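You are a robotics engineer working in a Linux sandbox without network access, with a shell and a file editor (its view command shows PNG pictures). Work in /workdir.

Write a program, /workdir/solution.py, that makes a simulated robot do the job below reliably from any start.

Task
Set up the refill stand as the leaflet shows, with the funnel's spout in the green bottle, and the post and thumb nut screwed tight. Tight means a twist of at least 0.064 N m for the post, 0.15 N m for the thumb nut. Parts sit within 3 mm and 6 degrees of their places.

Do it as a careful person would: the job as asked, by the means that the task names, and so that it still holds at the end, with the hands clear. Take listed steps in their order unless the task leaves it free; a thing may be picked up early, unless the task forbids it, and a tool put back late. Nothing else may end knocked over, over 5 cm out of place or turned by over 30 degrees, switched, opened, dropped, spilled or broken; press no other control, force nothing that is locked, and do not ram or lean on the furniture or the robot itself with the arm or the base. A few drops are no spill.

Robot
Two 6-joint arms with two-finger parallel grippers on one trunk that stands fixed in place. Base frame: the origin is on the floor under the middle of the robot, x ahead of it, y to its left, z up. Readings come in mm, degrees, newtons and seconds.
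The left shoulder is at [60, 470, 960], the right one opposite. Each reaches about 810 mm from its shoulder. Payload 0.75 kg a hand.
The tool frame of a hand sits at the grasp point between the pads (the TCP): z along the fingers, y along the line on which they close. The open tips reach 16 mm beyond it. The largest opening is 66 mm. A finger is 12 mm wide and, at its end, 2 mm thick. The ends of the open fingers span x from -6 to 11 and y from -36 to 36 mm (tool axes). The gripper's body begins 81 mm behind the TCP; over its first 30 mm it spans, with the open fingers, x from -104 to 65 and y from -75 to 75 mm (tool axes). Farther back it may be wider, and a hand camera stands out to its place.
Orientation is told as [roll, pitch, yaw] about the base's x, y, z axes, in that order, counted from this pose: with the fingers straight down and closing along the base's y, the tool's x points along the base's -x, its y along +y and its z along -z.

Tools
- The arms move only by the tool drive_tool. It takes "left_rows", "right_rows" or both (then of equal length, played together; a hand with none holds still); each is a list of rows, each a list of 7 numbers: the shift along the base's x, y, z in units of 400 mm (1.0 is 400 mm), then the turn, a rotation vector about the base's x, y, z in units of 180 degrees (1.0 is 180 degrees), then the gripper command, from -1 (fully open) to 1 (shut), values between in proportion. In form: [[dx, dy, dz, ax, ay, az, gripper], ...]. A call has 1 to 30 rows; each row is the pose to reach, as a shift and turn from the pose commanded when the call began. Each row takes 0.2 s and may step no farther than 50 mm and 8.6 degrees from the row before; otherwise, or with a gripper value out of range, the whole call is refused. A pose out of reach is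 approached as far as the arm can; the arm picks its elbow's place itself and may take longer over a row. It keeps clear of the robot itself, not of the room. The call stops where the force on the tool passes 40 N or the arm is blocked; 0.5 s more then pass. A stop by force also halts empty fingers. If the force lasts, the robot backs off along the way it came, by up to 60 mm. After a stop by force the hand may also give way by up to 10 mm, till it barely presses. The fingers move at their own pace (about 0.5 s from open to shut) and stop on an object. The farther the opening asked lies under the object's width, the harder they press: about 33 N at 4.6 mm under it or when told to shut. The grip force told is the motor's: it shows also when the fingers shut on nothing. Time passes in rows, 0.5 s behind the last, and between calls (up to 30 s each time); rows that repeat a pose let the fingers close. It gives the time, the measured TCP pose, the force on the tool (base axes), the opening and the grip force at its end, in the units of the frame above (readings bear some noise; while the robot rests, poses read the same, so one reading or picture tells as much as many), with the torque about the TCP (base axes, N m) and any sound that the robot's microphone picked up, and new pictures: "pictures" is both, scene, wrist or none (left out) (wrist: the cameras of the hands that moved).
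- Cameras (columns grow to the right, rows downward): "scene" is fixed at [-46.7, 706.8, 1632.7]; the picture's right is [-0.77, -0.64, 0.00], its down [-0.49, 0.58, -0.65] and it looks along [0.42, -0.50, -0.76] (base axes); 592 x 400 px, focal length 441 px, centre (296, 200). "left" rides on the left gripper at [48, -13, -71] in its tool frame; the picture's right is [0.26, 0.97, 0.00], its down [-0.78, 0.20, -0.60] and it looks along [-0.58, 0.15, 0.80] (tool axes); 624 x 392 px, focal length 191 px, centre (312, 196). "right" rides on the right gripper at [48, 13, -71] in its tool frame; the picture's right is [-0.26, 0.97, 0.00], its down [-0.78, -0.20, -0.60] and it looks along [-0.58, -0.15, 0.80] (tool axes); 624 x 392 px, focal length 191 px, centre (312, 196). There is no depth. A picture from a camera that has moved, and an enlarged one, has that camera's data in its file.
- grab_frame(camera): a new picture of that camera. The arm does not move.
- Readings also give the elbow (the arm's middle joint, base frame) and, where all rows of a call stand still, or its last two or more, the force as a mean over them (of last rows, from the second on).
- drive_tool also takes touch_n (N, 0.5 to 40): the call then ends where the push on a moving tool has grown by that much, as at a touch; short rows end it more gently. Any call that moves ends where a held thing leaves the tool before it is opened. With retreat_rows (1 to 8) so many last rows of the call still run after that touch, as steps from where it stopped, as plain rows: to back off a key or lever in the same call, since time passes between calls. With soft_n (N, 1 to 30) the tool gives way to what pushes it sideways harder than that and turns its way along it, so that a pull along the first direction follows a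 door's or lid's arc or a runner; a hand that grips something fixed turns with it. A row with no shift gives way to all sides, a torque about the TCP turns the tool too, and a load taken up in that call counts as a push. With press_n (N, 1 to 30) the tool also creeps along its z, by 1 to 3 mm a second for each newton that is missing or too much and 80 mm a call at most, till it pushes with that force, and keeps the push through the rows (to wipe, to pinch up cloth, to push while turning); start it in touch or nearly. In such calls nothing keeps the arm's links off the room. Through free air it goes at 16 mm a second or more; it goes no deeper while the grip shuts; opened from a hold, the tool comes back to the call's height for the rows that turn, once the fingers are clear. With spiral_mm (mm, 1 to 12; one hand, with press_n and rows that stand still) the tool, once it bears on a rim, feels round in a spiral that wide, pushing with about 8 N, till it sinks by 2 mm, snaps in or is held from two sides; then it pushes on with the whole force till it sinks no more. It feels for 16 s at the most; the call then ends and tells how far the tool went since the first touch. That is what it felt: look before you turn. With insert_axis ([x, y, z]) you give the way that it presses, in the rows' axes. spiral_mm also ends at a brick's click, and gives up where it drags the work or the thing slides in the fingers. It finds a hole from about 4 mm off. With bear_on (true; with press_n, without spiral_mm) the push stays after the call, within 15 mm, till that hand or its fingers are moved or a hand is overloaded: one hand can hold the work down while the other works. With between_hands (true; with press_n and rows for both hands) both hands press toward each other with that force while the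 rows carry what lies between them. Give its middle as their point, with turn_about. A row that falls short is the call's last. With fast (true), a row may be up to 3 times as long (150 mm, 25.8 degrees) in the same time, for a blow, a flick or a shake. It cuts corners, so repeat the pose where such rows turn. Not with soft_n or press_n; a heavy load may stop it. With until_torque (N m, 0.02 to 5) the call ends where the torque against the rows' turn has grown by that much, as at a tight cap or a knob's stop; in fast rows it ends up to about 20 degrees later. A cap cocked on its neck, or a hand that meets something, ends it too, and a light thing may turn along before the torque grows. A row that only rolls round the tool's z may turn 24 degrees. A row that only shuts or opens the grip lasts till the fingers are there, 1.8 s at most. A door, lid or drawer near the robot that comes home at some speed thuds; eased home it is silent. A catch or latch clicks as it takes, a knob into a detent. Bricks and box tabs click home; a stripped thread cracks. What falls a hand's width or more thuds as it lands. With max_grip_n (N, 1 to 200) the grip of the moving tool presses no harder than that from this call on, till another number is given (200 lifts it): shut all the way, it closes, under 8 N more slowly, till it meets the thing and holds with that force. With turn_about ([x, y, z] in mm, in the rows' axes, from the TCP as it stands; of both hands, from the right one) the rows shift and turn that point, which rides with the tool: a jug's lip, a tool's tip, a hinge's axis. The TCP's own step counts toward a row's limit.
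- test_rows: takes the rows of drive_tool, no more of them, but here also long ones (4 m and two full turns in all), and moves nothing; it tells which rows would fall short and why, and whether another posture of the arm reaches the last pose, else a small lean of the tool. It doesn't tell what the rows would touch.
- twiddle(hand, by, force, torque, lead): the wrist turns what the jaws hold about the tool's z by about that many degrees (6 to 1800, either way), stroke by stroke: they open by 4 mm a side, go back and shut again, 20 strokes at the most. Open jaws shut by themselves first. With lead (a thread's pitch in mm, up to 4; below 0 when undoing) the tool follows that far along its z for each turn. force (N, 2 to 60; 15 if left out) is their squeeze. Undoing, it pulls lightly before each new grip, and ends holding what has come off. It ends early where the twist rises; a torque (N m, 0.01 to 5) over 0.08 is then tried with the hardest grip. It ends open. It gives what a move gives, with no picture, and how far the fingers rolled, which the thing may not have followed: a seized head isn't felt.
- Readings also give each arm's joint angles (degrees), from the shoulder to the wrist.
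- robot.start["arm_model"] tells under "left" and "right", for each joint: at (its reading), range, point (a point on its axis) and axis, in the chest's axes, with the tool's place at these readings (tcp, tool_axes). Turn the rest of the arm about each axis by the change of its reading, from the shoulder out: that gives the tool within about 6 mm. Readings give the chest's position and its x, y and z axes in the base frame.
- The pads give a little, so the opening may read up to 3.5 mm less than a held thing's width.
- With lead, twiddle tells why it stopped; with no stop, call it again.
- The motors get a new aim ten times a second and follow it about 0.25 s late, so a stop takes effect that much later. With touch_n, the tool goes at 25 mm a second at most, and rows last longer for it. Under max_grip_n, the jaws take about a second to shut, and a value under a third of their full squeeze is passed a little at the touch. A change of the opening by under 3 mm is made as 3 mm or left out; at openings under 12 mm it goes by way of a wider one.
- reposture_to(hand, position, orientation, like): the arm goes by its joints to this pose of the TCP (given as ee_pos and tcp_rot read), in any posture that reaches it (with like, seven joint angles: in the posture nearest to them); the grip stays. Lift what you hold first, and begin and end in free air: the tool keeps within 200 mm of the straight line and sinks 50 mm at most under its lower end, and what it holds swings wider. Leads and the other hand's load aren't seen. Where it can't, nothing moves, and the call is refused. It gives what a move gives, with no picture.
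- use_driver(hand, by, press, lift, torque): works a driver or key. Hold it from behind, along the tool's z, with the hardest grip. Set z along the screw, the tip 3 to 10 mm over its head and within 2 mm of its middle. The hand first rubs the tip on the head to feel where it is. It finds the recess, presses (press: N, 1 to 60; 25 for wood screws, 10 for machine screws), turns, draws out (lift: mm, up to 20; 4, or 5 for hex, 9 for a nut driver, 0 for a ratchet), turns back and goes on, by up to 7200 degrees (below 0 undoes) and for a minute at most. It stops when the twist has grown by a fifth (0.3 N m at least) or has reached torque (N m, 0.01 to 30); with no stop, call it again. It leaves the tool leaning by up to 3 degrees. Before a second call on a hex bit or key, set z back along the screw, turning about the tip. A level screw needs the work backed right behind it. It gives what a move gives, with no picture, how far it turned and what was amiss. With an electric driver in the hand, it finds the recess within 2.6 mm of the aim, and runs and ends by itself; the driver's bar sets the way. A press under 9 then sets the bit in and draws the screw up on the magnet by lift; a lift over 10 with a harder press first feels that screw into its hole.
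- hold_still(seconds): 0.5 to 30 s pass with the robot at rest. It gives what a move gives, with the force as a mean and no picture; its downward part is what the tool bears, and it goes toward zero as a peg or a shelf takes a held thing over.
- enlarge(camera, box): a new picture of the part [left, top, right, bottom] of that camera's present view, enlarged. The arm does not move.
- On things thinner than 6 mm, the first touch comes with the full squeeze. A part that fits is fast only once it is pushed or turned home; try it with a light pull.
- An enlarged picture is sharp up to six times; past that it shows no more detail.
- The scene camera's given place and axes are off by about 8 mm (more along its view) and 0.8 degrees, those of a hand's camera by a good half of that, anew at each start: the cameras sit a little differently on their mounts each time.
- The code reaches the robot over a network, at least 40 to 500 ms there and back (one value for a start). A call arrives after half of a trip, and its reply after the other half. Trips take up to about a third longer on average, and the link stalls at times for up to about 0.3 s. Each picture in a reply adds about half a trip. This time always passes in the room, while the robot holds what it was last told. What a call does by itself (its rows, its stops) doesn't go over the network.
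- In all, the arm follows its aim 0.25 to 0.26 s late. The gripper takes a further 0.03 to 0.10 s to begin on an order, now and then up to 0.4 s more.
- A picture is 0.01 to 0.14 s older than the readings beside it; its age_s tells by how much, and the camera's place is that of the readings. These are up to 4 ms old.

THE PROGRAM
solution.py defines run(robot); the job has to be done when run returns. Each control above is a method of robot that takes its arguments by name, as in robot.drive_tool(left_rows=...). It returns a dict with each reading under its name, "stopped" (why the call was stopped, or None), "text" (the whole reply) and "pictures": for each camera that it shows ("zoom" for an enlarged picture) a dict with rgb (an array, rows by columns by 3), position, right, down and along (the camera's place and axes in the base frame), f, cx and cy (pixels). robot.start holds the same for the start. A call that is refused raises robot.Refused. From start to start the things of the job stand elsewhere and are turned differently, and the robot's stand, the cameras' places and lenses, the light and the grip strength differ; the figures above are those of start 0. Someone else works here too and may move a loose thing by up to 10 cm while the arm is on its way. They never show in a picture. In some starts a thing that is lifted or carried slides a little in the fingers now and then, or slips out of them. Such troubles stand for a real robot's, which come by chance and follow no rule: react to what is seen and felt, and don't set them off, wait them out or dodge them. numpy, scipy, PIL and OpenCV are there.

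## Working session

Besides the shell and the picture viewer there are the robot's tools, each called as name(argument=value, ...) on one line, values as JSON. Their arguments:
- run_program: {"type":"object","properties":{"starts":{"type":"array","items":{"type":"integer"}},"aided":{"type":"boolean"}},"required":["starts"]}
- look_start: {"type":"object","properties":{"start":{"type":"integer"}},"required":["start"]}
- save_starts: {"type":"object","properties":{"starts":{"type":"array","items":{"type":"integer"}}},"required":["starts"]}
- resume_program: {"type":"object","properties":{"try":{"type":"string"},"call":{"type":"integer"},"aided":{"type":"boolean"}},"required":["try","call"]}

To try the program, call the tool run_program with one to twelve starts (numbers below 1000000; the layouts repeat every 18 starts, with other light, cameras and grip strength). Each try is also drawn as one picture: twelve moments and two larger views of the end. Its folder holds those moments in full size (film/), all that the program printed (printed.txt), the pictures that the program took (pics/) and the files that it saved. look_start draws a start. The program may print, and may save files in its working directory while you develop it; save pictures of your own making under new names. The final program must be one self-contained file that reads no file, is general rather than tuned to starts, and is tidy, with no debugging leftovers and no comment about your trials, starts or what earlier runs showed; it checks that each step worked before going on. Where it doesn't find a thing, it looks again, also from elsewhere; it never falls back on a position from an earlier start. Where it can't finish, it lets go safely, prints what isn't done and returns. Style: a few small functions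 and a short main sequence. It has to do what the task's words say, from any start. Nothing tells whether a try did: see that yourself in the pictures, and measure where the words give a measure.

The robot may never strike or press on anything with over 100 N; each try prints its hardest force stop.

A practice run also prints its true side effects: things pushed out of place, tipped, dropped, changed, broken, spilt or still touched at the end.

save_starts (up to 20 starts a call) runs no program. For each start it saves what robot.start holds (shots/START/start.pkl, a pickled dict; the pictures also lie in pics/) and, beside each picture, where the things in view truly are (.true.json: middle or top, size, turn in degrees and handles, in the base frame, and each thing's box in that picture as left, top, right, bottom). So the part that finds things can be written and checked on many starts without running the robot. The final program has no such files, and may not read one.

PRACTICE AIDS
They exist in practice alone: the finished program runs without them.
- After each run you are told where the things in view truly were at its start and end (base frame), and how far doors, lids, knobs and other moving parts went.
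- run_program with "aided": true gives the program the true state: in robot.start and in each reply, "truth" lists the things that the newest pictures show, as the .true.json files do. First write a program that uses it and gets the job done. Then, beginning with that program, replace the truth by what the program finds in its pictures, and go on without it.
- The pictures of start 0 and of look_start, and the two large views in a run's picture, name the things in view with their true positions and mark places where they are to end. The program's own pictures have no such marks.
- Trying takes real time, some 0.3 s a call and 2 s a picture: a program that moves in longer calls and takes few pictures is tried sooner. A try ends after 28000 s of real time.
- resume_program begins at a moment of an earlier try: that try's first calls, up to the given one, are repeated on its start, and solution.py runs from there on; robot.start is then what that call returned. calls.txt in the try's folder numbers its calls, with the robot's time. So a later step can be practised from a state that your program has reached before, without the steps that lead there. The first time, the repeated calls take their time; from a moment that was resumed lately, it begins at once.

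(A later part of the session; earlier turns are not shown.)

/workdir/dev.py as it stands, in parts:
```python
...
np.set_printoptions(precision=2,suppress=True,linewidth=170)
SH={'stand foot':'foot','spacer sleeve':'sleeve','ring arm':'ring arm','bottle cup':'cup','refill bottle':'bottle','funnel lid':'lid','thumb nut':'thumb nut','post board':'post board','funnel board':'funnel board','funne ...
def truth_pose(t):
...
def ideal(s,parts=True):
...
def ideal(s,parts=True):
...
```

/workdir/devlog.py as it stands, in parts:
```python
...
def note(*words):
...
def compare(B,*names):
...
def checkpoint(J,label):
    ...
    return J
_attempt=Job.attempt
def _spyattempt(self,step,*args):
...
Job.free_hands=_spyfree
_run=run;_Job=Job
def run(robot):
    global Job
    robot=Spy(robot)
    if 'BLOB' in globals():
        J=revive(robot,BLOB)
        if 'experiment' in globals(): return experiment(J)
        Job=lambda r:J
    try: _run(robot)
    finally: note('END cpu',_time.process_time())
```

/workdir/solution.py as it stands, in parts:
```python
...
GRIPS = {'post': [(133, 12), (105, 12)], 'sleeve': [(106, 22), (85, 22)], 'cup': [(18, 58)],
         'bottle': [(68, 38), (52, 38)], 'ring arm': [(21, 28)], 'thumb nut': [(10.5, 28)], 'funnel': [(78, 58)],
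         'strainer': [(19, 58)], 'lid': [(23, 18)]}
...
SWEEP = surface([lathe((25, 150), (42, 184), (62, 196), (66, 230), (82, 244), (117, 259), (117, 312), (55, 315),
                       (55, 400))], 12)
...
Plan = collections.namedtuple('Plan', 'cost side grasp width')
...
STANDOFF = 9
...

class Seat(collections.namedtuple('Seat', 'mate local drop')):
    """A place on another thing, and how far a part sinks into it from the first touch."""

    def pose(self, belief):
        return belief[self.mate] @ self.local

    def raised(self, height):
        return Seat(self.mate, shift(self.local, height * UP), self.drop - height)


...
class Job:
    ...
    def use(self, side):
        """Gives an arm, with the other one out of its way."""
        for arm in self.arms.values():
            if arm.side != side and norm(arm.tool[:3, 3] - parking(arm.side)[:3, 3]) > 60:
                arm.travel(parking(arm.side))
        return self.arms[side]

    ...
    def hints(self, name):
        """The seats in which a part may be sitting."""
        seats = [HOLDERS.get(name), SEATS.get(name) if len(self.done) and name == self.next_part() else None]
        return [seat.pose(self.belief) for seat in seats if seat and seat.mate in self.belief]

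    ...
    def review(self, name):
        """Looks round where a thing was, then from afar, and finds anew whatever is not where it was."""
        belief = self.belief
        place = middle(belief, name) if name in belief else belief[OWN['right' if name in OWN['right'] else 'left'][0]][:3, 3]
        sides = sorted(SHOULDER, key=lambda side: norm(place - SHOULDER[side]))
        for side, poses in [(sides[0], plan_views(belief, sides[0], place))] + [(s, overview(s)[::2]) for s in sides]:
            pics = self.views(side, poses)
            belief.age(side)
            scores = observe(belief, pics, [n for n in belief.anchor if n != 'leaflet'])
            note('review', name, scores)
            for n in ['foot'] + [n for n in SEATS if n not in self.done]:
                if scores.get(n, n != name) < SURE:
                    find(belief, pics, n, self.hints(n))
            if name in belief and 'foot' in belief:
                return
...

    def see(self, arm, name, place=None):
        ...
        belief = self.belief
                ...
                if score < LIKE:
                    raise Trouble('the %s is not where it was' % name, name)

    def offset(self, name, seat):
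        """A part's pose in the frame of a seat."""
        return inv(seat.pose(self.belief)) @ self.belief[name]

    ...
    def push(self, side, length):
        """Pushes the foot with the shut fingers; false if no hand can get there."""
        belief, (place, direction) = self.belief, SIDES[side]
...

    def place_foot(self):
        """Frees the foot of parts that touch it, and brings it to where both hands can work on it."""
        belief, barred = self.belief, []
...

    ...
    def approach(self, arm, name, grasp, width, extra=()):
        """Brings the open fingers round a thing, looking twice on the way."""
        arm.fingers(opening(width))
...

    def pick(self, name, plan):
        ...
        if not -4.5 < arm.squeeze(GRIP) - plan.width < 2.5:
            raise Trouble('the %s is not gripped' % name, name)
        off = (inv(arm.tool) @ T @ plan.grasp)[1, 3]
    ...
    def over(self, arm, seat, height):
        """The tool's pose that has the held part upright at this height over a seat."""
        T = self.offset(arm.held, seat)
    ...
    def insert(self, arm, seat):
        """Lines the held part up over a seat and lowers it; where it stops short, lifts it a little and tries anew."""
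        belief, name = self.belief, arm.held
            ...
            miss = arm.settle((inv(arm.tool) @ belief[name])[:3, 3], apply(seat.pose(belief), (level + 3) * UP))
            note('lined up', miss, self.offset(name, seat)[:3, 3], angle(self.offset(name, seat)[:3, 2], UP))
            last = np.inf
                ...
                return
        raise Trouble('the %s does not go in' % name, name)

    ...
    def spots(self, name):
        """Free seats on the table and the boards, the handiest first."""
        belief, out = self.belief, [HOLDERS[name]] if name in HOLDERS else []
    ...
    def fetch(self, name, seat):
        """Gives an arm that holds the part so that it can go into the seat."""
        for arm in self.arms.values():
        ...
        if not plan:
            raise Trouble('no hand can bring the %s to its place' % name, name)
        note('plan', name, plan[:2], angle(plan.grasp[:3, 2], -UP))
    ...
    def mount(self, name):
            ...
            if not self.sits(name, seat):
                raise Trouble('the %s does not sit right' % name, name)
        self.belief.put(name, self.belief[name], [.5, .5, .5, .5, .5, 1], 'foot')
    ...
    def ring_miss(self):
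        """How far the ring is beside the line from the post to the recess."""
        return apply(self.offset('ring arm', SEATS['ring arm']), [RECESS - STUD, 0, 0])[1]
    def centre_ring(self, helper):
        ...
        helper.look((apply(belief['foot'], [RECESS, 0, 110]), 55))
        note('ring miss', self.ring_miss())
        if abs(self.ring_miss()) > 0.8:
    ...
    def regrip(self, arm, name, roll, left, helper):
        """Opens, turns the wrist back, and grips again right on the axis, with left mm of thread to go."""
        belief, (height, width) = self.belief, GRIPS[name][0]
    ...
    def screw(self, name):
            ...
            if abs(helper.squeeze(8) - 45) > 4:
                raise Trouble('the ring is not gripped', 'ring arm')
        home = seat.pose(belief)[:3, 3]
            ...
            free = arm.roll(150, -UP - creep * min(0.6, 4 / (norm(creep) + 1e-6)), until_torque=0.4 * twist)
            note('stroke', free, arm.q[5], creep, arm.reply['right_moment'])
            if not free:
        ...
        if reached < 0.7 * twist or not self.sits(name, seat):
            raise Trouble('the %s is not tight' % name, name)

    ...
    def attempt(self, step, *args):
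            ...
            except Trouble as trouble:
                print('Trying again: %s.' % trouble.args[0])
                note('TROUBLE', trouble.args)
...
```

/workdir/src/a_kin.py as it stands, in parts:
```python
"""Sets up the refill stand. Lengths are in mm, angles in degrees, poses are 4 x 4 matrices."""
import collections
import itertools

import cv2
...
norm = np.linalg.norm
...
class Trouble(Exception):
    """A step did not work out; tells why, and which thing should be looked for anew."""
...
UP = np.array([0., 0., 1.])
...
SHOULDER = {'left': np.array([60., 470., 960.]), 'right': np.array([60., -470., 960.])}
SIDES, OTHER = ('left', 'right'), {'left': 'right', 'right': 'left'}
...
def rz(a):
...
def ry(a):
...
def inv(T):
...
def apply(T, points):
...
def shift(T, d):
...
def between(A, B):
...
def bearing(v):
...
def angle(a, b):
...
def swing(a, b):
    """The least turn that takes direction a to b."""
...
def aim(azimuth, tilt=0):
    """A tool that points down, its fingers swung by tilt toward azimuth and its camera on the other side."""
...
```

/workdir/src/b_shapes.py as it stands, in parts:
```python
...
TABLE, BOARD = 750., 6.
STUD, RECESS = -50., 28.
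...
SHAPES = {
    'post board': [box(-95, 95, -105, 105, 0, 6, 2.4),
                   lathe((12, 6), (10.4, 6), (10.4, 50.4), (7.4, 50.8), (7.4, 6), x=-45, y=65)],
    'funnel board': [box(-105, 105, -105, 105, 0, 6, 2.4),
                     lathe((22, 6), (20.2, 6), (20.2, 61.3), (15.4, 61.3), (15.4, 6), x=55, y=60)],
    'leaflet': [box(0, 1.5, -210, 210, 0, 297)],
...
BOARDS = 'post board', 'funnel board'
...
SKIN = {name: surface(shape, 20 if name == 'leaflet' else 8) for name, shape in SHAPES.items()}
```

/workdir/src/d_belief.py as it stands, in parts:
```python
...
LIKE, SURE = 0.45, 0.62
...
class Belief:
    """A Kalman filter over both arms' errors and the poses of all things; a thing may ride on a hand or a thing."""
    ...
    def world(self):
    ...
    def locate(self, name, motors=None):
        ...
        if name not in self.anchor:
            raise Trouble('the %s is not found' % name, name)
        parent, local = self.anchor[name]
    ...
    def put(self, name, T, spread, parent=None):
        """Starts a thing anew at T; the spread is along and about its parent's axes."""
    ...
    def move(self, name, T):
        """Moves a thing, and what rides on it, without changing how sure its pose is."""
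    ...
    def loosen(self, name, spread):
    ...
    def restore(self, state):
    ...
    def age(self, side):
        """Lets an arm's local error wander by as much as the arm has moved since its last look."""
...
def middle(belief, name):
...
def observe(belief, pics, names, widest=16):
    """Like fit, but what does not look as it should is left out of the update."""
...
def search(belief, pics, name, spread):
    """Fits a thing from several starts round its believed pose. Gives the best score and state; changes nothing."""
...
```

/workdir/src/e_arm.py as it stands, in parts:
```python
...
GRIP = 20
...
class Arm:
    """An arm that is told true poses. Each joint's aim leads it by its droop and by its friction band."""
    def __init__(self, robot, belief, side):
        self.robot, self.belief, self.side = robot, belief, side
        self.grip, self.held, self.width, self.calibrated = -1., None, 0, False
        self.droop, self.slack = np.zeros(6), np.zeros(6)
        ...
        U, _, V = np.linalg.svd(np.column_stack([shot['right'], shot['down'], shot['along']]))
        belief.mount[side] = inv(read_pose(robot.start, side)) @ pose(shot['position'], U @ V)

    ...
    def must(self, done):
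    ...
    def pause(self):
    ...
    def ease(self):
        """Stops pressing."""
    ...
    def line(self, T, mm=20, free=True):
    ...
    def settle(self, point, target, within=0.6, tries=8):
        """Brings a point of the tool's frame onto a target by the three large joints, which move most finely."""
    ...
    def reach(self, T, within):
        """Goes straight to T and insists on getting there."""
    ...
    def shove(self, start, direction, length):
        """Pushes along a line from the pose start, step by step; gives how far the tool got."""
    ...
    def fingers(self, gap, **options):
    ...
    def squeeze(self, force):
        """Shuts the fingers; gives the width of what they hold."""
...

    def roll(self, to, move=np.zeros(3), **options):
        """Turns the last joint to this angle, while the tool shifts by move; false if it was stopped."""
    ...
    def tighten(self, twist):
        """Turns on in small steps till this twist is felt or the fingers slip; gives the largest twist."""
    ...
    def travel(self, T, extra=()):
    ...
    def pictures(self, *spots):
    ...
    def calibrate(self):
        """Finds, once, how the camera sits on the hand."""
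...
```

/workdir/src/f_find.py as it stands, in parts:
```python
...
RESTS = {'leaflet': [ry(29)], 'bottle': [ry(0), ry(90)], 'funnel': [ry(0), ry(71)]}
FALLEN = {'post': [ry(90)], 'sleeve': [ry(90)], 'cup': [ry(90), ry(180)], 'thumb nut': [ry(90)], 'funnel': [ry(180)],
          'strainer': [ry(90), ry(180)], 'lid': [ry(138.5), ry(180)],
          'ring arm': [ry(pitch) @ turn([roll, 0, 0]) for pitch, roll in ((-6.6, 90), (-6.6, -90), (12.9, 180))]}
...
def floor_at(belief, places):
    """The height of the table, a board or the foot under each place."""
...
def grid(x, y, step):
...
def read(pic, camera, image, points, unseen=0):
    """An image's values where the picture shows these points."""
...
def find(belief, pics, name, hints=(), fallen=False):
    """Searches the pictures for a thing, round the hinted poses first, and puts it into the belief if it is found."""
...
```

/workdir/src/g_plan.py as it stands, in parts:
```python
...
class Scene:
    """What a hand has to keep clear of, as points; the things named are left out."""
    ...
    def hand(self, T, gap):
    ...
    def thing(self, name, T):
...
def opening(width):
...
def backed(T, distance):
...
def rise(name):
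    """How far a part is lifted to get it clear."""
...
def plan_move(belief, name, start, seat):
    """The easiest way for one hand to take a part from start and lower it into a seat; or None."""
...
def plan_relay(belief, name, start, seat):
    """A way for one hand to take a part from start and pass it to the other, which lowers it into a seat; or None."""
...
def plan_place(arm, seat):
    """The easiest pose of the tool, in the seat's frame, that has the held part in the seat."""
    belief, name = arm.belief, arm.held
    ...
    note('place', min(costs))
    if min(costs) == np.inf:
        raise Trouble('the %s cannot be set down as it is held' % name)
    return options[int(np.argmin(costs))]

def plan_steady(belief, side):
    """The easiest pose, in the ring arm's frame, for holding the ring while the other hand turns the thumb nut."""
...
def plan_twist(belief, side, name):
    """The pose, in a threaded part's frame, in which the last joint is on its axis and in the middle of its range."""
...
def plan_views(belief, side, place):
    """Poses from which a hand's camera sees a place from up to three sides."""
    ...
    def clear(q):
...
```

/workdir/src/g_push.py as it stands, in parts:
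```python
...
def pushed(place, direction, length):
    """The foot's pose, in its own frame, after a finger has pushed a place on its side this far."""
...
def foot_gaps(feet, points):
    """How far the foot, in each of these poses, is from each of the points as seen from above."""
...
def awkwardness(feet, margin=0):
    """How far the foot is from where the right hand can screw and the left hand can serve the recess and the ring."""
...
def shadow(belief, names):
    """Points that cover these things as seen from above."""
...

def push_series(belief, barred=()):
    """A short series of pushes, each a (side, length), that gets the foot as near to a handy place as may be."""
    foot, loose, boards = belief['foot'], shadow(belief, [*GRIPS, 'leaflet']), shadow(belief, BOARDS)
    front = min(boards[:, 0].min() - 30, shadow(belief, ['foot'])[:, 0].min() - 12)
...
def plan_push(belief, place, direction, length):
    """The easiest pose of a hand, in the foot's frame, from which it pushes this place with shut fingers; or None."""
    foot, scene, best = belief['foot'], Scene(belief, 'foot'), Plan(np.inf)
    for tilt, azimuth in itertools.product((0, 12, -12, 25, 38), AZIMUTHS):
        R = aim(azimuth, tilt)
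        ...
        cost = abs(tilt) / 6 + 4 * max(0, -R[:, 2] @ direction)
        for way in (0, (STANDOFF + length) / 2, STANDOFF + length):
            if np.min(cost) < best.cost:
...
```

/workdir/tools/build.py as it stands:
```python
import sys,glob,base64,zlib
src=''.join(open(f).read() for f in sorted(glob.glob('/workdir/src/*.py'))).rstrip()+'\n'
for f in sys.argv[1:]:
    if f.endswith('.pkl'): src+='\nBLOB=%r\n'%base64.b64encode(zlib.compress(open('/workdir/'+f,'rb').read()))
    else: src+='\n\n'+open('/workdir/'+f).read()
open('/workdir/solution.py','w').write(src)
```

```bash
cd /workdir && cat > src/h_job.py <<'E'
# ---------------------------------------------------------------- the job

class Seat(collections.namedtuple('Seat', 'mate local drop')):
    """A place on another thing, and how far a part sinks into it from the first touch."""

    def pose(self, belief):
        return belief[self.mate] @ self.local

    def raised(self, height):
        return Seat(self.mate, shift(self.local, height * UP), self.drop - height)


SEATS = {name: Seat(mate, pose([x, 0, z]), drop) for name, mate, x, z, drop in [
    ('post', 'foot', STUD, 16, 14), ('sleeve', 'foot', STUD, 16, 166), ('cup', 'foot', RECESS, 10.5, 6),
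    ('bottle', 'cup', 0, 4, 20), ('ring arm', 'foot', STUD, 134, 48), ('thumb nut', 'foot', STUD, 164, 18),
    ('funnel', 'ring arm', RECESS - STUD, -39.7, 50), ('strainer', 'funnel', 0, 73.7, 10),
    ('lid', 'strainer', 0, 13.6, 7)]}
HOLDERS = {'post': Seat('post board', pose([-45, 65, BOARD]), 45), 'funnel': Seat('funnel board', pose([55, 60, 14]), 48)}
# For each threaded part: the length of its thread, and the twists, in N m, that it is given and that must be felt.
THREADS = {'post': (4, 0.14, 0.09), 'thumb nut': (7, 0.26, 0.21)}
STEPS = [('survey', 'table'), ('position', 'foot'),
         *((verb, name) for name in SEATS for verb in ('mount', 'screw')[:1 + (name in THREADS)]), ('inspect', 'stand')]
OWN = {'right': ['post board', 'foot', 'post', 'sleeve', 'ring arm', 'thumb nut'],
       'left': ['funnel board', 'leaflet', 'cup', 'bottle', 'strainer', 'funnel', 'lid']}
VIEWS = {'right': [(260, -300, 0, 0), (330, -310, 0, 12), (290, -130, 20, 8), (250, -400, -15, 5), (400, -200, 10, 10)],
         'left': [(260, 200, 0, 0), (330, 210, 0, 12), (290, 70, -20, 8), (250, 300, 15, 5), (400, 130, -10, 10)]}


def parking(side):
    return pose([240, 0.95 * SHOULDER[side][1], 1070], aim(0))


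def overview(side):
    return [pose([x, y, 1040], aim(azimuth, tilt)) for x, y, azimuth, tilt in VIEWS[side]]


def first_seat(name):
    """Where a part is set: a threaded one on the start of its thread."""
    return SEATS[name].raised(THREADS.get(name, [0])[0])


class Job:
    def __init__(self, robot):
        self.belief, self.done = Belief(), set()
        self.arms = {side: Arm(robot, self.belief, side) for side in SIDES}

    def todo(self):
        return [step for step in STEPS if step not in self.done]

    def holder(self):
        return next((arm for arm in self.arms.values() if arm.held), None)

    def away(self):
        """The arms that are not parked."""
        return [arm for arm in self.arms.values() if norm(arm.tool[:3, 3] - parking(arm.side)[:3, 3]) > 60]

    def use(self, side):
        """Gives an arm, with the other one out of its way."""
        for arm in self.away():
            if arm.side != side:
                arm.travel(parking(arm.side))
        return self.arms.get(side)

    # ---- looking

    def views(self, side, poses):
        arm, pics = self.use(side), []
        arm.fingers(66)
        for T in poses:
            arm.travel(T)
            arm.calibrate()
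            pics += arm.pictures()
        return pics

    def survey(self, _):
        belief, pics = self.belief, {}
        belief.anchor.clear()
        for side in SIDES:
            pics[side], board = self.views(side, overview(side)[:3]), OWN[side][0]
            if not find(belief, pics[side][:2], board):
                pics[side] += self.views(side, overview(side)[3:])
                if not find(belief, pics[side], board):
                    raise Trouble('the %s is not found' % board)
            observe(belief, pics[side][2:], [board])
        find(belief, pics['right'], 'foot')
        for side in SIDES:
            observe(belief, pics[side], list(belief.anchor))
        for side in SIDES:
            unsure = [name for name in OWN[side] if name not in belief
                      and find(belief, pics[side], name, self.hints(name)) < SURE + 0.03]
            pics[side] += self.views(side, overview(side)[3:]) if unsure else []
            for name in unsure:
                find(belief, pics[side], name, self.hints(name))

    def hints(self, name):
        """The seats in which a part may be sitting."""
        due = name in SEATS and (('mount', name) in self.done or self.todo()[0][1] == name)
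        return [seat.pose(self.belief) for seat in (HOLDERS.get(name), due and first_seat(name))
                if seat and seat.mate in self.belief]

    def captive(self, name):
        return ('screw' if name in THREADS else 'mount', name) in self.done and name in OWN['right']

    def refind(self, pics, name, surely_gone):
        """Finds a thing anew, and reopens the step that its new place undoes."""
        belief = self.belief
        before, was = belief.state(), [belief[name]] if name in belief else []
        if self.captive(name):
            score, state = search(belief, pics, name, [.5, .5, 2, 1, 1, 12])
            belief.restore(state if score > SURE else before)
        elif find(belief, pics, name, was + self.hints(name), fallen=True) < SURE and not surely_gone:
            belief.restore(before)
        elif name == 'foot' and ('screw', 'thumb nut') not in self.done:
            if not was or name not in belief or np.abs(between(was[0], belief[name])).max() > 10:
                self.done.discard(('position', 'foot'))
        elif ('mount', name) in self.done:
            self.done.discard(('mount', name))

    def review(self, name):
        """Looks round where a thing was, then from afar, and finds anew whatever is not where it was."""
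        belief, busy = self.belief, self.holder()
        place = middle(belief, name if name in belief else OWN['right' if name in OWN['right'] else 'left'][0])
        sides = sorted((s for s in SIDES if not self.arms[s].held), key=lambda s: norm(place - SHOULDER[s]))
        for side, poses in [(sides[0], plan_views(belief, sides[0], place))] + [(s, overview(s)) for s in sides]:
            pics = self.views(side, poses)
            belief.age(side)
            for n in filter(belief.__contains__, (*BOARDS, 'foot')):
                belief.loosen(n, [1.5, 1.5, 0, 0, 0, 1])
            scores = observe(belief, pics, [n for n in belief.anchor if n != 'leaflet'])
            note('review', name, scores)
            for n in ('foot', *BOARDS, *SEATS):
                if scores.get(n, n != name) < (SURE + 0.06 if n == name else LIKE) and n != (busy and busy.held):
                    self.refind(pics, n, n == name and scores.get(n, 0) < LIKE and n not in BOARDS)
            if name in belief and 'foot' in belief:
                return
        raise Trouble('the %s is not found' % name, name)

    def inspect(self, _):
        """Looks the finished stand over, and reopens the step of any part that is out of its seat."""
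        for name in OWN['left'][2:]:
            self.belief.loosen(name, [1, 1, 1.5, 1.5, 1.5, 0])
        self.review('lid')
        self.done -= {('mount', name) for name in OWN['left'][2:] if not self.sits(name, SEATS[name])}
        if len(self.todo()) > 1:
            raise Trouble('the %s is out of its seat' % self.todo()[0][1])

    def see(self, arm, name, place=None):
        """Looks, and insists that the thing and the foot are about where they are believed to be."""
        belief = self.belief
        if arm.held:
            belief.loosen(arm.held, [1, .3, 1, .5, 2, .5])
        size = 8 + norm(np.ptp(SKIN[name], axis=0)) / 2.4
        scores = arm.look((middle(belief, name), size) if place is None else (place, 45))
        for n in {name: 0, 'foot': 0} if place is not None else [name]:
            score = scores.get(n, n != name)
            if score < SURE:
                spread = [5, 1, 5, 2, 9, 2] if n == arm.held else [7, 7, 2, 2, 2, 5] if n in SEATS else [7, 7, 0, 0, 0, 5]
                again, state = search(belief, arm.pics, n, spread)
                note('again', n, again)
                if again > max(SURE, score + 0.06):
                    belief.restore(state)
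                elif score < LIKE and not (n == arm.held and arm.holds()):
                    raise Trouble('the %s is not where it was' % n, n)

    def offset(self, name, seat):
        """A part's pose in the frame of a seat."""
        return inv(seat.pose(self.belief)) @ self.belief[name]

    def sits(self, name, seat):
        T = self.offset(name, seat)
        note('sits', name, T[:3, 3], angle(T[:3, 2], UP), bearing(T[:, 0]))
        beside, above, lean = (5, 4.5, 10) if name in OWN['right'] else (3, 3, 5)
        return norm(T[:2, 3]) < beside and -8 < T[2, 3] < above and angle(T[:3, 2], UP) < lean

    # ---- the foot

    def push(self, flank, length):
        """Pushes the foot with the shut fingers; false if no hand can get there."""
        belief, (place, direction) = self.belief, FLANKS[flank]
        plan = plan_push(belief, place, direction, length)
        if not plan:
            return False
        arm, start = self.use(plan.side), plan.grasp
        arm.fingers(0)
        arm.travel(shift(belief['foot'] @ start, 45 * UP))
        for height in (20, 0):
            self.see(arm, 'foot')
            arm.reach(shift(belief['foot'] @ start, height * UP), 2)
        foot = belief['foot']
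        gone = arm.shove(foot @ start, foot[:3, :3] @ direction, STANDOFF + length) - STANDOFF
        arm.line(shift(arm.tool, 55 * UP), mm=15)
        belief.move('foot', foot @ pushed(place, direction, max(gone, 0)))
        note('pushed', flank, length, gone, belief['foot'][:3, 3], bearing(belief['foot'][:, 0]))
        belief.loosen('foot', [6, 6, .1, .1, .1, 5])
        self.see(arm, 'foot')
        note('   seen', belief['foot'][:3, 3], bearing(belief['foot'][:, 0]))
        return gone > 3

    def position(self, _):
        """Frees the foot of parts that touch it, and brings it to where both hands can work on it."""
        belief, barred = self.belief, []
        for name in loose_parts(belief):
            if foot_gaps(belief['foot'], shadow(belief, [name])).min() < 8:
                self.set_aside(name)
        for _ in range(30):
            series = push_series(belief, barred)
            if not series:
                break
            barred = [] if self.push(*series[0]) else barred + [series[0][0]]
        note('awkward', awkwardness(belief['foot']))

    # ---- moving parts

    def approach(self, arm, name, grasp, width, extra=()):
        """Brings the open fingers round a thing, looking twice on the way."""
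        arm.fingers(opening(width))
        arm.travel(backed(self.belief[name] @ grasp, 50), extra)
        for back in (22, 0):
            self.see(arm, name)
            arm.reach(backed(self.belief[name] @ grasp, back), 1.2)

    def grasp(self, arm, name, plan):
        self.approach(arm, name, plan.grasp, plan.width)
        T, arm.width = self.belief[name], plan.width
        arm.squeeze(GRIP)
        if not arm.holds():
            raise Trouble('the %s is not gripped' % name, name)
        off = (inv(arm.tool) @ T @ plan.grasp)[1, 3]
        self.belief.put(name, shift(T, -off * arm.tool[:3, 1]), [2, 1, 1.5, 2, 3, 2], arm.side)
        arm.held, arm.source = name, arm.tool

    def pick(self, name, plan):
        """Gives the arm of the plan with the part in its hand, lifted clear or taken over from the other hand."""
        note('plan', name, plan[:2], angle(plan.grasp[:3, 2], -UP), plan.width, plan.giver and 'relay')
        if plan.giver:
            giver, arm = self.pick(name, plan.giver), self.arms[plan.side]
            giver.travel(plan.meeting)
            self.see(giver, name)
            self.grasp(arm, name, plan)
            giver.let_go()
            giver.travel(parking(giver.side), [apply(self.belief[name], SKIN[name])])
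        else:
            arm = self.use(plan.side)
            self.grasp(arm, name, plan)
            arm.must(arm.line(shift(arm.tool, rise(name) * UP), mm=10))
        self.see(arm, name)
        note('in hand', (inv(arm.tool) @ self.belief[name])[:3, 3], (inv(arm.tool) @ self.belief[name])[:3, 2], arm.gap)
        return arm

    def over(self, arm, seat, height):
        """The tool's pose that has the held part upright at this height over a seat."""
        T = self.offset(arm.held, seat)
        R = np.eye(3) if arm.held == 'ring arm' else swing(T[:3, 2], UP) @ T[:3, :3]
        return seat.pose(self.belief) @ pose(height * UP, R) @ inv(self.belief[arm.held]) @ arm.tool

    def insert(self, arm, seat):
        """Lines the held part up over a seat and lowers it; where it stops short, lifts it a little and tries anew."""
        belief, name, tool = self.belief, arm.held, plan_place(arm, seat)

        def height():
            return self.offset(name, seat)[2, 3]

        def look():
            self.see(arm, name, apply(seat.pose(belief), seat.drop * UP))

        if tool is None:
            raise Trouble('the %s cannot be set down as it is held' % name)
        arm.travel(seat.raised(seat.drop + 22).pose(belief) @ tool)
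        look()
        for _ in range(5):
            level = min(height(), seat.drop)
            arm.must(arm.line(self.over(arm, seat, level + 7), mm=6, free=level == seat.drop))
            look()
            miss = arm.settle((inv(arm.tool) @ belief[name])[:3, 3], apply(seat.pose(belief), (level + 3) * UP))
            note('lined up', miss, self.offset(name, seat)[:3, 3], angle(self.offset(name, seat)[:3, 2], UP))
            last = np.inf
            while 0.5 < height() < last - 1.2:
                last = height()
                target = apply(seat.pose(belief), max(last - 14, -7) * UP)
                arm.must(arm.line(shift(arm.tool, target - belief[name][:3, 3]), mm=7, free=False))
                note('down', self.offset(name, seat)[:3, 3], arm.reply[arm.side + '_force'])
            belief.loosen(name, np.ones(6))
            belief.loosen('foot', [.7, .7, 0, 0, 0, .5])
            look()
            note('seen', self.offset(name, seat)[:3, 3], angle(self.offset(name, seat)[:3, 2], UP))
            if height() < max(2.5, min(5, seat.drop / 3)):
                return
        raise Trouble('the %s does not go in' % name)

    def release(self, arm, parent=None):
        name, T = arm.held, self.belief[arm.held]
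        self.belief.put(name, T, [1.5, 1.5, 2, 1.5, 1.5, 2], parent)
        arm.ease()
        arm.let_go()
        self.see(arm, name)

    def spots(self, name):
        """Free seats on the table and the boards, the handiest first."""
        belief, out = self.belief, [HOLDERS[name]] if name in HOLDERS else []
        places = grid((max(240, shadow(belief, BOARDS)[:, 0].min()), 480), (-350, 350), 15)
        rim = places[:, None] + [rz(a)[:, 0] * (np.abs(SKIN[name][:, 0]).max() + 10) for a in range(0, 360, 30)]
        places[:, 2] = floor_at(belief, places)
        tubes = [seat.pose(belief)[:3, 3] for seat in HOLDERS.values()]
        others = np.vstack([shadow(belief, [n for n in belief.anchor if n not in (name, *BOARDS)]), *tubes])
        room = cKDTree(others[:, :2]).query(places[:, :2])[0] - np.abs(SKIN[name][:, 0]).max()
        score = np.minimum(room, 70) - norm(places - belief[name][:3, 3], axis=1) / 12
        score[(np.ptp(floor_at(belief, rim), axis=1) > 0) | (room < 15)] = -np.inf
        while len(out) < 6 and score.max() > -np.inf and name not in HOLDERS:
            place = places[score.argmax()]
            out.append(Seat('post board', inv(belief['post board']) @ pose(place), 3))
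            score[norm(places - place, axis=1) < 60] = -np.inf
        return out

    def set_aside(self, name, planners=(plan_move, plan_relay), then=None):
        """Stands a part upright on a free spot, from which it can be brought to the seat then; false if it can't."""
        belief = self.belief
        for planner, spot in itertools.product(planners, self.spots(name)):
            plan = planner(belief, name, belief[name], spot)
            note('aside', spot.pose(belief)[:3, 3], plan and plan[:2])
            if plan and (then is None or plan_move(belief, name, spot.pose(belief), then)):
                arm = self.pick(name, plan)
                self.insert(arm, spot)
                self.release(arm)
                return True
        return False

    def fetch(self, name, seat):
        """Gives an arm that holds the part so that it can go into the seat."""
        belief = self.belief
        for planner in plan_move, plan_relay:
            plan = planner(belief, name, belief[name], seat)
            if not plan and self.set_aside(name, [planner], seat):
                plan = plan_move(belief, name, belief[name], seat)
            if plan:
                return self.pick(name, plan)
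        raise Trouble('no hand can bring the %s to its place' % name, name)

    def mount(self, name):
        seat = first_seat(name)
        if self.holder() or not self.sits(name, seat):
            arm = self.holder() or self.fetch(name, seat)
            self.insert(self.use(arm.side), seat)
            self.release(arm, 'foot')
            if not self.sits(name, seat):
                raise Trouble('the %s does not sit right' % name, name)
        self.belief.put(name, self.belief[name], [.5, .5, .5, .5, .5, 1], 'foot')

    # ---- screwing

    def ring_miss(self):
        """How far the ring is beside the line from the post to the recess."""
        return apply(self.offset('ring arm', SEATS['ring arm']), [RECESS - STUD, 0, 0])[1]

    def centre_ring(self, helper):
        belief = self.belief
        belief.loosen('ring arm', [0, 0, .1, .5, .5, 1.5])
        helper.look((apply(belief['foot'], [RECESS, 0, 110]), 55))
        note('ring miss', self.ring_miss())
        if abs(self.ring_miss()) > 0.8:
            helper.settle(np.zeros(3), helper.tool[:3, 3] - self.ring_miss() * belief['foot'][:3, 1], 0.6, 3)

    def regrip(self, arm, name, roll, left, helper):
        """Opens, turns the wrist back, and grips again right on the axis, with left mm of thread to go."""
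        belief, (height, width) = self.belief, GRIPS[name][0]
        arm.fingers(width + 14)
        arm.roll(roll)
        belief.loosen('foot', [2, 2, .05, .05, .05, 1.5])
        belief.loosen(name, [0, 0, 1 if helper else 0.2, 0, 0, 0])
        if helper:
            self.centre_ring(helper)
        self.see(arm, 'foot', apply(SEATS[name].pose(belief), height * UP))
        miss = arm.settle(8 * UP, apply(SEATS[name].pose(belief), (height + left + 0.5) * UP), 0.6, 4)
        note('regrip', miss, self.offset(name, SEATS[name])[:3, 3])
        if abs(arm.squeeze(200) - width + 1) > 2.5:
            raise Trouble('the %s is not gripped' % name, name)

    def screw(self, name):
        belief, seat, (length, twist, enough) = self.belief, SEATS[name], THREADS[name]
        arm, helper, (height, width) = self.use('right'), self.arms['left'] if name != 'post' else None, GRIPS[name][0]
        left = np.clip(self.offset(name, seat)[2, 3], 0, length) if helper else length
        belief.put(name, seat.raised(left).pose(belief), [.3, .3, 1, .5, .5, 1], 'foot')
        self.approach(arm, name, plan_twist(belief, arm.side, name), width)
        if helper:
            self.approach(helper, 'ring arm', plan_steady(belief, helper.side), 46, [apply(belief['post'], SWEEP)])
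            if abs(helper.squeeze(8) - 45) > 4:
                raise Trouble('the ring is not gripped', 'ring arm')
        home = seat.pose(belief)[:3, 3]
        for _ in range(length + 5):
            self.regrip(arm, name, -150, left, helper)
            creep = (seat.pose(belief)[:3, 3] - home) * [1, 1, 0]
            free = arm.roll(150, -UP - creep * min(0.6, 4 / (norm(creep) + 1e-6)), until_torque=0.4 * twist)
            note('stroke', free, arm.q[5], creep, arm.reply['right_moment'])
            if not free:
                break
            belief.move(name, shift(belief[name], -min(left, 1) * UP))
            left = max(0, left - 1)
        self.regrip(arm, name, -30, 0, helper)
        reached = arm.tighten(twist)
        arm.fingers(opening(width))
        belief.loosen('foot', [2, 2, .05, .05, .05, 1.5])
        if helper:
            helper.let_go(66)
            belief.loosen('ring arm', [0, 0, .1, .5, .5, 1.5])
            self.see(helper, 'ring arm')
            helper.travel(parking(helper.side), [apply(belief['post'], SWEEP)])
            note('ring miss', self.ring_miss())
        else:
            belief.put(name, seat.pose(belief), [.3, .3, .3, .3, .3, 1], 'foot')
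        arm.line(backed(arm.tool, 50), mm=12)
        self.see(arm, 'foot')
        if reached < enough or not self.sits(name, seat):
            raise Trouble('the %s is not tight' % name)

    # ---- coping

    def free_hands(self):
        """Draws the hands back and lifts what they hold clear; gives the name of a part that has left the fingers."""
        belief, dropped = self.belief, None
        for arm in self.arms.values():
            arm.pause()
            if arm.held and not arm.holds():
                dropped, T = arm.held, belief[arm.held]
                belief.put(dropped, pose([T[0, 3], T[1, 3], TABLE + BOARD]), [2, 2, 2, 2, 2, 2])
                arm.held = None
        for arm in self.away():
            if not arm.held:
                arm.let_go(min(66, max(arm.gap + 16, opening(arm.width))))
        arm = self.holder()
        if arm:
            scene, T = Scene(belief, arm.held), belief[arm.held]
            lift = next((h for h in range(0, 200, 10) if scene.thing(arm.held, shift(T, h * UP)) > 10), 15)
            arm.must(arm.line(shift(arm.tool, lift * UP), mm=8, free=False))
        return dropped

    def unload(self):
        """Sets a held part down on a free spot, or else back where it was taken."""
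        arm = self.holder() and self.use(self.holder().side)
        if arm:
            spot = next((spot for spot in self.spots(arm.held) if plan_place(arm, spot) is not None), None)
            if spot:
                self.insert(arm, spot)
            else:
                arm.travel(shift(arm.source, rise(arm.held) * UP))
                arm.line(arm.source, mm=8, free=False)
            self.release(arm)

    def recover(self, lost, failures):
        """Gets the hands out of a trouble and looks again at the thing that it was about."""
        lost, arm = self.free_hands() or lost, self.holder()
        if arm and (failures > 1 or lost != arm.held):
            self.unload()
        if lost in SHAPES and not self.holder():
            self.review(lost)

    def work(self):
        """Takes the steps in their order. After a trouble it looks again and goes on with the first step not done."""
        failures, lost = collections.Counter(), None
        while self.todo() and failures[self.todo()[0]] < 8:
            verb, name = step = self.todo()[0]
            try:
                if lost:
                    self.recover(lost, failures[step])
                    lost = None
                else:
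                    note('STEP', *step)
                    getattr(self, verb)(name)
                    self.done.add(step)
            except Trouble as trouble:
                print('Trying again: %s.' % trouble.args[0])
                note('TROUBLE', trouble.args)
                lost = trouble.args[1] if len(trouble.args) > 1 else lost or name
                failures[step] += 1

    def finish(self):
        """Empties and parks the hands."""
        for _ in range(3):
            with contextlib.suppress(Trouble):
                if self.todo():
                    self.free_hands()
                    self.unload()
                return self.use(None)


def run(robot):
    job = Job(robot)
    job.work()
    job.finish()
    print('Not done: %s.' % ', '.join('%s the %s' % step for step in job.todo()) if job.todo() else 'The stand is set up.')
E
python3 - <<'E'
from tools.sub import sub
sub('a','import collections\n','import collections\nimport contextlib\n')
sub('e','''    def roll(self''','''    def holds(self):
        return -4.5 < self.gap - self.width < 2.5

    def let_go(self, gap=None):
        """Opens the fingers and draws them back."""
        self.fingers(gap or opening(self.width))
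        self.held = None
        self.line(backed(self.tool, 50), mm=12)

    def roll(self''')
sub('e','self.grip, self.held, self.width, self.calibrated = -1., None, 0, False','self.grip, self.held, self.width, self.source, self.calibrated = -1., None, 0, None, False')
sub('g_plan','''    if min(costs) == np.inf:
        raise Trouble('the %s cannot be set down as it is held' % name)
    return options[int(np.argmin(costs))]''','''    return options[int(np.argmin(costs))] if min(costs) < np.inf else None''')
sub('g_plan','that has the held part in the seat."""','that has the held part in the seat; or None."""')
sub('g_push','''def push_series(''','''def loose_parts(belief):
    return [name for name in GRIPS if name in belief and belief.anchor[name][0] is None]


def push_series(''')
sub('g_push',"shadow(belief, [*GRIPS, 'leaflet'])","shadow(belief, [*loose_parts(belief), 'leaflet'])")
sub('g_push',"""    foot, scene, best = belief['foot'], Scene(belief, 'foot'), Plan(np.inf)
""","""    foot, best = belief['foot'], Plan(np.inf)
    now, later = Scene(belief, 'foot'), Scene(belief, 'foot', *(set(GRIPS) - set(loose_parts(belief))))
""")
sub('g_push',"for way in (0, (STANDOFF + length) / 2, STANDOFF + length):","for scene, way in (now, 0), (later, (STANDOFF + length) / 2), (later, STANDOFF + length):")
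s=open('devlog.py').read()
a=s.index('_attempt=Job.attempt');b=s.index('_run=run;')
s=s[:a]+'''def _spystep(verb):
    f=getattr(Job,verb)
    def g(self,name):
        f(self,name);self.done.add((verb,name))
        compare(self.belief,*({name:0,'foot':0} if verb not in('survey','inspect') else ()));checkpoint(self,verb+' '+name)
    setattr(Job,verb,g)
for _v in ('survey','position','mount','screw','inspect'): _spystep(_v)
_recover=Job.recover
def _spyrecover(self,lost,failures):
    self.pending=(lost,failures);checkpoint(self,'trouble');self.pending=None
    try: _recover(self,lost,failures)
    finally: compare(self.belief,*[n for n in self.belief.world() if n==lost or n in _TRUTH and norm(apply(self.belief[n],(SKIN[n].max(0)+SKIN[n].min(0))/2)-_TRUTH[n]['centre'])>12]or['foot'])
Job.recover=_spyrecover
'''+s[b:]
s=s.replace("        Job=lambda r:J\n","        Job=lambda r:J\n        if getattr(J,'pending',None):\n            with contextlib.suppress(Trouble): J.recover(*J.pending)\n")
open('devlog.py','w').write(s)
E
cat > t24.py <<'E'
from dev import *
# offline: relay plans for awkward poses
def place(B,name,xy,R):
    T=pose([*xy,0],R);mid=apply(T,SKIN[name].mean(0));T[:2,3]+=np.array(xy)-mid[:2]
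    T[2,3]=floor_at(B,np.array([[*xy,0.]]))[0]-(SKIN[name]@R[2]).min();B.put(name,T,[1]*6)
rng=np.random.default_rng(int(sys.argv[1]))
for name in SEATS:
  for rest in RESTS.get(name,[ry(0)])[1:]+FALLEN.get(name,[]):
    s=rng.choice([3,4,6,11]);B=ideal(s);B.mount={}
    for n in SEATS:
        if n==name: break
        B.put(n,SEATS[n].pose(B),[1]*6,'foot')
    while True:
        xy=rng.uniform([260,-380],[540,300]);place(B,name,xy,rz(rng.uniform(0,360))@rest)
        if Scene(B,name).tree.query(apply(B[name],SKIN[name]))[0].min()>20 and not np.ptp(floor_at(B,apply(B[name],SKIN[name]))): break
    t=time.time();p=plan_move(B,name,B[name],first_seat(name));t1=time.time()
    r=None if p else plan_relay(B,name,B[name],first_seat(name))
    d=lambda p:(p.side,round(p.cost,1),round(angle(p.grasp[:3,2],-UP)),p.width)
    print(s,name,round(angle(rest[:,2],UP)),xy.round(),p and d(p),r and (d(r.giver),d(r),r.meeting[:3,3]),round(t1-t,1),round(time.time()-t1,1),flush=True)
E
export OMP_NUM_THREADS=1; python3 t24.py 1 > v/o1 2>&1 & python3 t24.py 2 > v/o2 2>&1; wait; cat v/o1 v/o2 | sed 's/np.float64//g'
```

```text
4 post 90 [375.  -6.] ('right', (22.5), 90, 12) None 4.9 0.0
6 sleeve 90 [463. -12.] ('left', (20.1), 75, 22) None 4.8 0.0
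6 cup 90 [ 389. -338.] ('right', (21.3), 45, 58) None 2.5 0.0
3 cup 180 [441. 110.] None (('left', (7.7), 180, 58), ('right', (7.4), 0, 58), array([ 310.,    0., 1020.])) 1.7 8.3
11 bottle 90 [ 262. -202.] None (('right', (2.8), 105, 38), ('left', (2.4), 45, 38), array([ 310.,    0., 1020.])) 4.9 12.3
4 ring arm 90 [290.  51.] ('left', (40.0), 75, 28) None 2.6 0.0
3 ring arm 90 [437. 171.] None None 2.6 4.4
6 ring arm 167 [477. 158.] None (('left', (5.2), 165, 28), ('right', (2.3), 0, 28), array([ 310.,    0., 1020.])) 1.9 9.4
6 thumb nut 90 [ 406. -170.] None None 2.6 4.3
6 funnel 71 [ 330. -329.] ('right', (18.3), 45, 58) None 2.7 0.0
4 funnel 180 [ 269. -253.] None (('right', (5.1), 165, 29.6), ('left', (9.1), 45, 58), array([ 310.,    0., 1020.])) 1.6 8.8
6 strainer 90 [ 273. -261.] ('right', (19.9), 75, 58) None 2.6 0.0
6 strainer 180 [483.  77.] None (('left', (7.2), 165, 52), ('right', (7.8), 0, 58), array([ 310.,    0., 1020.])) 1.9 8.8
6 lid 138 [ 361. -316.] None (('right', (7.4), 165, 46.6), ('left', (7.0), 20, 18), array([ 310.,    0., 1020.])) 1.9 9.1
3 lid 180 [266. 182.] None (('left', (7.4), 180, 46.6), ('right', (3.9), 0, 18), array([ 310.,    0., 1020.])) 1.7 8.6
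11 post 90 [ 277. -238.] ('right', (16.4), 90, 12) None 4.9 0.0
4 sleeve 90 [331.  42.] ('left', (18.7), 75, 22) None 4.6 0.0
6 cup 90 [485. 180.] None (('left', (6.7), 90, 58), ('right', (14.4), 0, 58), array([ 310.,    0., 1020.])) 2.4 6.5
4 cup 180 [314.  -7.] None (('left', (7.7), 180, 58), ('right', (11.6), 0, 58), array([ 310.,    0., 1020.])) 1.6 8.3
6 bottle 90 [454. 226.] ('left', (13.0), 60, 38) None 4.9 0.0
3 ring arm 90 [ 315. -335.] None None 2.6 4.5
4 ring arm 90 [264. 157.] None None 2.6 4.6
11 ring arm 167 [ 334. -372.] None (('right', (5.1), 165, 28), ('left', (7.4), 45, 28), array([ 310.,    0., 1020.])) 1.8 8.6
3 thumb nut 90 [ 308. -276.] ('right', (13.9), 90, 28) None 2.7 0.0
11 funnel 71 [427. 293.] ('left', (19.9), 75, 58) None 2.8 0.0
11 funnel 180 [ 325. -336.] None (('right', (5.1), 165, 29.6), ('left', (7.2), 30, 58), array([ 310.,    0., 1020.])) 1.8 9.0
11 strainer 90 [445. 254.] ('left', (18.4), 45, 58) None 2.6 0.0
11 strainer 180 [ 304. -205.] None (('right', (7.2), 150, 52), ('left', (9.8), 30, 58), array([ 310.,    0., 1020.])) 1.8 9.3
6 lid 138 [276. 134.] None (('left', (7.3), 150, 46.6), ('right', (5.8), 10, 18), array([ 310.,    0., 1020.])) 2.0 9.2
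4 lid 180 [ 497. -346.] None (('right', (7.4), 165, 46.6), ('left', (11.0), 45, 18), array([ 310.,    0., 1020.])) 1.7 8.9
```

```bash
cd /workdir && python3 - <<'E'
from tools.sub import sub
sub('g_plan',"'ring arm': [(21, 28), (9, 28)]","'ring arm': [(21, 28), (25, 28), (9, 28)]")
sub('h',"""            out.append(Seat('post board', inv(belief['post board']) @ pose(place), 3))
""","""            out += [Seat('post board', inv(belief['post board']) @ pose(place, rz(yaw)), 3)
                    for yaw in range(0, 360, 90 if name == 'ring arm' else 360)]
""")
E
python3 -m pyflakes src/*.py 2>/dev/null | head -3; python3 tools/build.py devlog.py && python3 -c "
import ast,sys
src=open('solution.py').read();exec(compile(src.replace(\"open('log.txt','w')\",'sys.stdout'),'s','exec'));print(STEPS)"
```

```text
[('survey', 'table'), ('position', 'foot'), ('mount', 'post'), ('screw', 'post'), ('mount', 'sleeve'), ('mount', 'cup'), ('mount', 'bottle'), ('mount', 'ring arm'), ('mount', 'thumb nut'), ('screw', 'thumb nut'), ('mount', 'funnel'), ('mount', 'strainer'), ('mount', 'lid'), ('inspect', 'stand')]
```

run_program(starts=[41,49], aided=true)

```text
start 41: the program ran to its end; ended at 2039 s after 1586 calls; force stops 0; side effects: none; picture: runs/023_start41/film.png
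truly, at the start (base frame, mm): stand foot middle [398.0, -156.0, 765.0], turned 98.0 degrees; spacer sleeve middle [428.0, -443.0, 815.0], turned -94.0 degrees; ring arm middle [272.0, -489.0, 770.0], turned -84.0 degrees; bottle cup middle [296.0, 172.0, 768.0], turned -107.0 degrees; refill bottle middle [398.0, 243.0, 769.0], turned -2.0 degrees; funnel middle [474.0, 13.0, 770.0], turned -108.0 degrees; strainer middle [281.0, -31.0, 766.0], turned -94.0 degrees; funnel lid middle [351.0, 76.0, 770.0], turned -91.0 degrees; post middle [434.0, -343.0, 839.0], turned -94.0 degrees; thumb nut middle [349.0, -383.0, 763.0], turned 112.0 degrees; funnel board middle [354.0, 76.0, 781.0], turned -91.0 degrees; refill stand leaflet middle [627.0, 69.0, 883.0], turned -87.0 degrees; post board middle [366.0, -384.0, 775.0], turned -94.0 degrees; crumpled wet wipe middle [594.0, -326.0, 762.0], its own corners [[528.0, -287.0, 778.0], [560.0, -363.0, 753.0], [630.0, -380.0, 770.0], [619.0, -283.0, 753.0]], 54% lying open; fresh wet wipe middle [640.0, -441.0, 760.0], its own corners [[564.0, -422.0, 760.0], [565.0, -460.0, 760.0], [715.0, -460.0, 760.0], [714.0, -422.0, 760.0]], 65% lying open; pack of wet wipes middle [640.0, -442.0, 759.0]
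truly, at the end (base frame, mm): stand foot middle [389.0, -152.0, 765.0], turned 103.0 degrees; spacer sleeve middle [401.0, -200.0, 825.0], turned -113.0 degrees; ring arm middle [395.0, -157.0, 899.0], turned 97.0 degrees; bottle cup middle [383.0, -125.0, 772.0], turned 129.0 degrees; refill bottle middle [382.0, -127.0, 811.0], turned -115.0 degrees; funnel middle [391.0, -124.0, 893.0], turned 114.0 degrees; strainer middle [400.0, -113.0, 934.0], turned -71.0 degrees; funnel lid middle [404.0, -108.0, 950.0], turned -128.0 degrees; thumb nut middle [401.0, -201.0, 921.0], turned 30.0 degrees; post board middle [366.0, -384.0, 775.0], turned -94.0 degrees
truly, parts that move: night lotion flip lid turns from 0 (shut) to 150 (open) degrees: -0 at the start, -0 to -0 on the way, -0 at the end; elbow rub flip lid turns from 0 (shut) to 150 (open) degrees: -0 at the start, -0 to -0 on the way, -0 at the end; hand lotion flip lid turns from 0 (shut) to 150 (open) degrees: -0 at the start, -0 to -0 on the way, -0 at the end
Trying again: the lid is out of its seat.
Trying again: the strainer is out of its seat.
Trying again: the strainer is out of its seat.
Trying again: the strainer does not sit right.
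Trying again: the strainer does not go in.
Trying again: the strainer is out of its seat.
Trying again: the strainer does not sit right.
Trying again: the right arm was stopped.
Trying again: no hand can bring the strainer to its place.
Trying again: the strainer is not found.
Trying again: the strainer is not found.
Trying again: the strainer is not found.
Trying again: the strainer is not found.
Trying again: the strainer is not found.
Trying again: the strainer is not found.
Trying again: the strainer is not found.
Trying again: the strainer is not found.
Trying again: the strainer is not found.
Not done: mount the funnel, mount the strainer, mount the lid, inspect the stand.

start 49: the program ran to its end; ended at 338 s after 230 calls; force stops 0; side effects: none; picture: runs/023_start49/film.png
truly, at the start (base frame, mm): stand foot middle [477.0, -136.0, 765.0], turned -70.0 degrees; spacer sleeve middle [511.0, -402.0, 815.0], turned -85.0 degrees; ring arm middle [444.0, -447.0, 771.0], turned 101.0 degrees; bottle cup middle [383.0, 210.0, 768.0], turned 119.0 degrees; refill bottle middle [604.0, 197.0, 769.0], turned 103.0 degrees; funnel middle [547.0, 23.0, 798.0], turned 141.0 degrees; strainer middle [456.0, 12.0, 766.0], turned -26.0 degrees; funnel lid middle [476.0, 111.0, 770.0], turned 84.0 degrees; post middle [501.0, -303.0, 839.0], turned -85.0 degrees; thumb nut middle [377.0, -461.0, 761.0], turned -39.0 degrees; funnel board middle [452.0, 121.0, 781.0], turned -89.0 degrees; post board middle [441.0, -354.0, 775.0], turned -85.0 degrees; refill stand leaflet middle [737.0, 95.0, 883.0], turned -97.0 degrees
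truly, at the end (base frame, mm): stand foot middle [477.0, -136.0, 765.0], turned -70.0 degrees; spacer sleeve middle [511.0, -402.0, 815.0], turned -85.0 degrees; ring arm middle [444.0, -447.0, 771.0], turned 101.0 degrees; bottle cup middle [383.0, 210.0, 768.0], turned 119.0 degrees; refill bottle middle [604.0, 197.0, 769.0], turned 103.0 degrees; funnel middle [547.0, 23.0, 798.0], turned 141.0 degrees; strainer middle [456.0, 12.0, 766.0], turned -26.0 degrees; funnel lid middle [476.0, 111.0, 770.0], turned 84.0 degrees; post middle [501.0, -303.0, 839.0], turned -85.0 degrees; thumb nut middle [377.0, -461.0, 761.0], turned -39.0 degrees; post board middle [441.0, -354.0, 775.0], turned -85.0 degrees
Trying again: the foot is not where it was.
Trying again: the foot is not where it was.
Trying again: the foot is not where it was.
Trying again: the foot is not where it was.
Trying again: the foot is not where it was.
Trying again: the foot is not where it was.
Trying again: the foot is not where it was.
Trying again: the foot is not where it was.
Not done: position the foot, mount the post, screw the post, mount the sleeve, mount the cup, mount the bottle, mount the ring arm, mount the thumb nut, screw the thumb nut, mount the funnel, mount the strainer, mount the lid, inspect the stand.
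```

```bash
cd /workdir; python3 tools/lg.py 023:49 0 110 '!err' | cut -c1-200 | head -50
```

```text
0 STEP survey table
14 find funnel board [0.65 0.64 0.57 0.56] 0.76
27 find post board [0.61 0.61 0.6 0.6] 0.81
27 find foot [0.58 0.58 0.57 0.57] 0.81
27 find leaflet [0.65 0.64 0.63 0.63] 0.76
27 find cup [0.83 0.64 0.59 0.5] 0.78
27 find bottle [0.74 0.67 0.62 0.61] 0.82
27 find strainer [0.75 0.74 0.63 0.33] 0.75
27 hint funnel 0.37
27 find funnel [0.47 0.46 0.43 0.42] 0.55
27 find lid [0.62 0.5 0.47 0.42] 0.69
34 hint funnel 0.35
34 find funnel [0.38 0.38 0.36 0.36] 0.58
34 hint post 0.62
34 find post [] 0.62
34 find sleeve [0.63 0.63 0.62 0.62] 0.76
34 find ring arm [0.7 0.61 0.58 0.53] 0.77
34 find thumb nut [0.3 0.27 0.24 0.24] 0.50
41 hint post 0.66
41 find post [] 0.66
41 find thumb nut [0.39 0.37 0.35 0.28] 0.57
42 CHECKPOINT survey table 42
42 STEP position foot
47 look right {funnelB:.72 postB:.79 foot:.75 cup:.70 strainer:.67 lid:.70 funnel:.29 post:.78}
51 look right {funnelB:.74 postB:.83 cup:.83 strainer:.70 lid:.71 funnel:.35}
51 again foot 0.38
51 TROUBLE ('the foot is not where it was', 'foot')
52 CHECKPOINT trouble 52
66 review foot {funnelB:.79 postB:.85 foot:.71 cup:.77 bottle:.71 strainer:.50 lid:.65 funnel:.67 sleeve:.83 ringarm:.82 post:.67 thumbnut:.54}
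66 STEP position foot
71 look right {funnelB:.65 postB:.81 foot:.71 cup:.81 strainer:.61 lid:.61 funnel:.60 post:.79}
75 look right {funnelB:.72 postB:.85 cup:.84 strainer:.67 lid:.74 funnel:.70}
75 again foot 0
75 TROUBLE ('the foot is not where it was', 'foot')
76 CHECKPOINT trouble 76
90 review foot {funnelB:.79 postB:.84 foot:.71 cup:.79 bottle:.74 strainer:.48 lid:.67 funnel:.64 sleeve:.83 ringarm:.82 post:.66 thumbnut:.54}
90 STEP position foot
95 look right {funnelB:.67 postB:.80 foot:.77 cup:.81 strainer:.61 lid:.67 funnel:.61 post:.73}
99 look right {funnelB:.73 postB:.83 cup:.84 strainer:.68 lid:.73 funnel:.68}
99 again foot 0.27
99 TROUBLE ('the foot is not where it was', 'foot')
100 CHECKPOINT trouble 100
```

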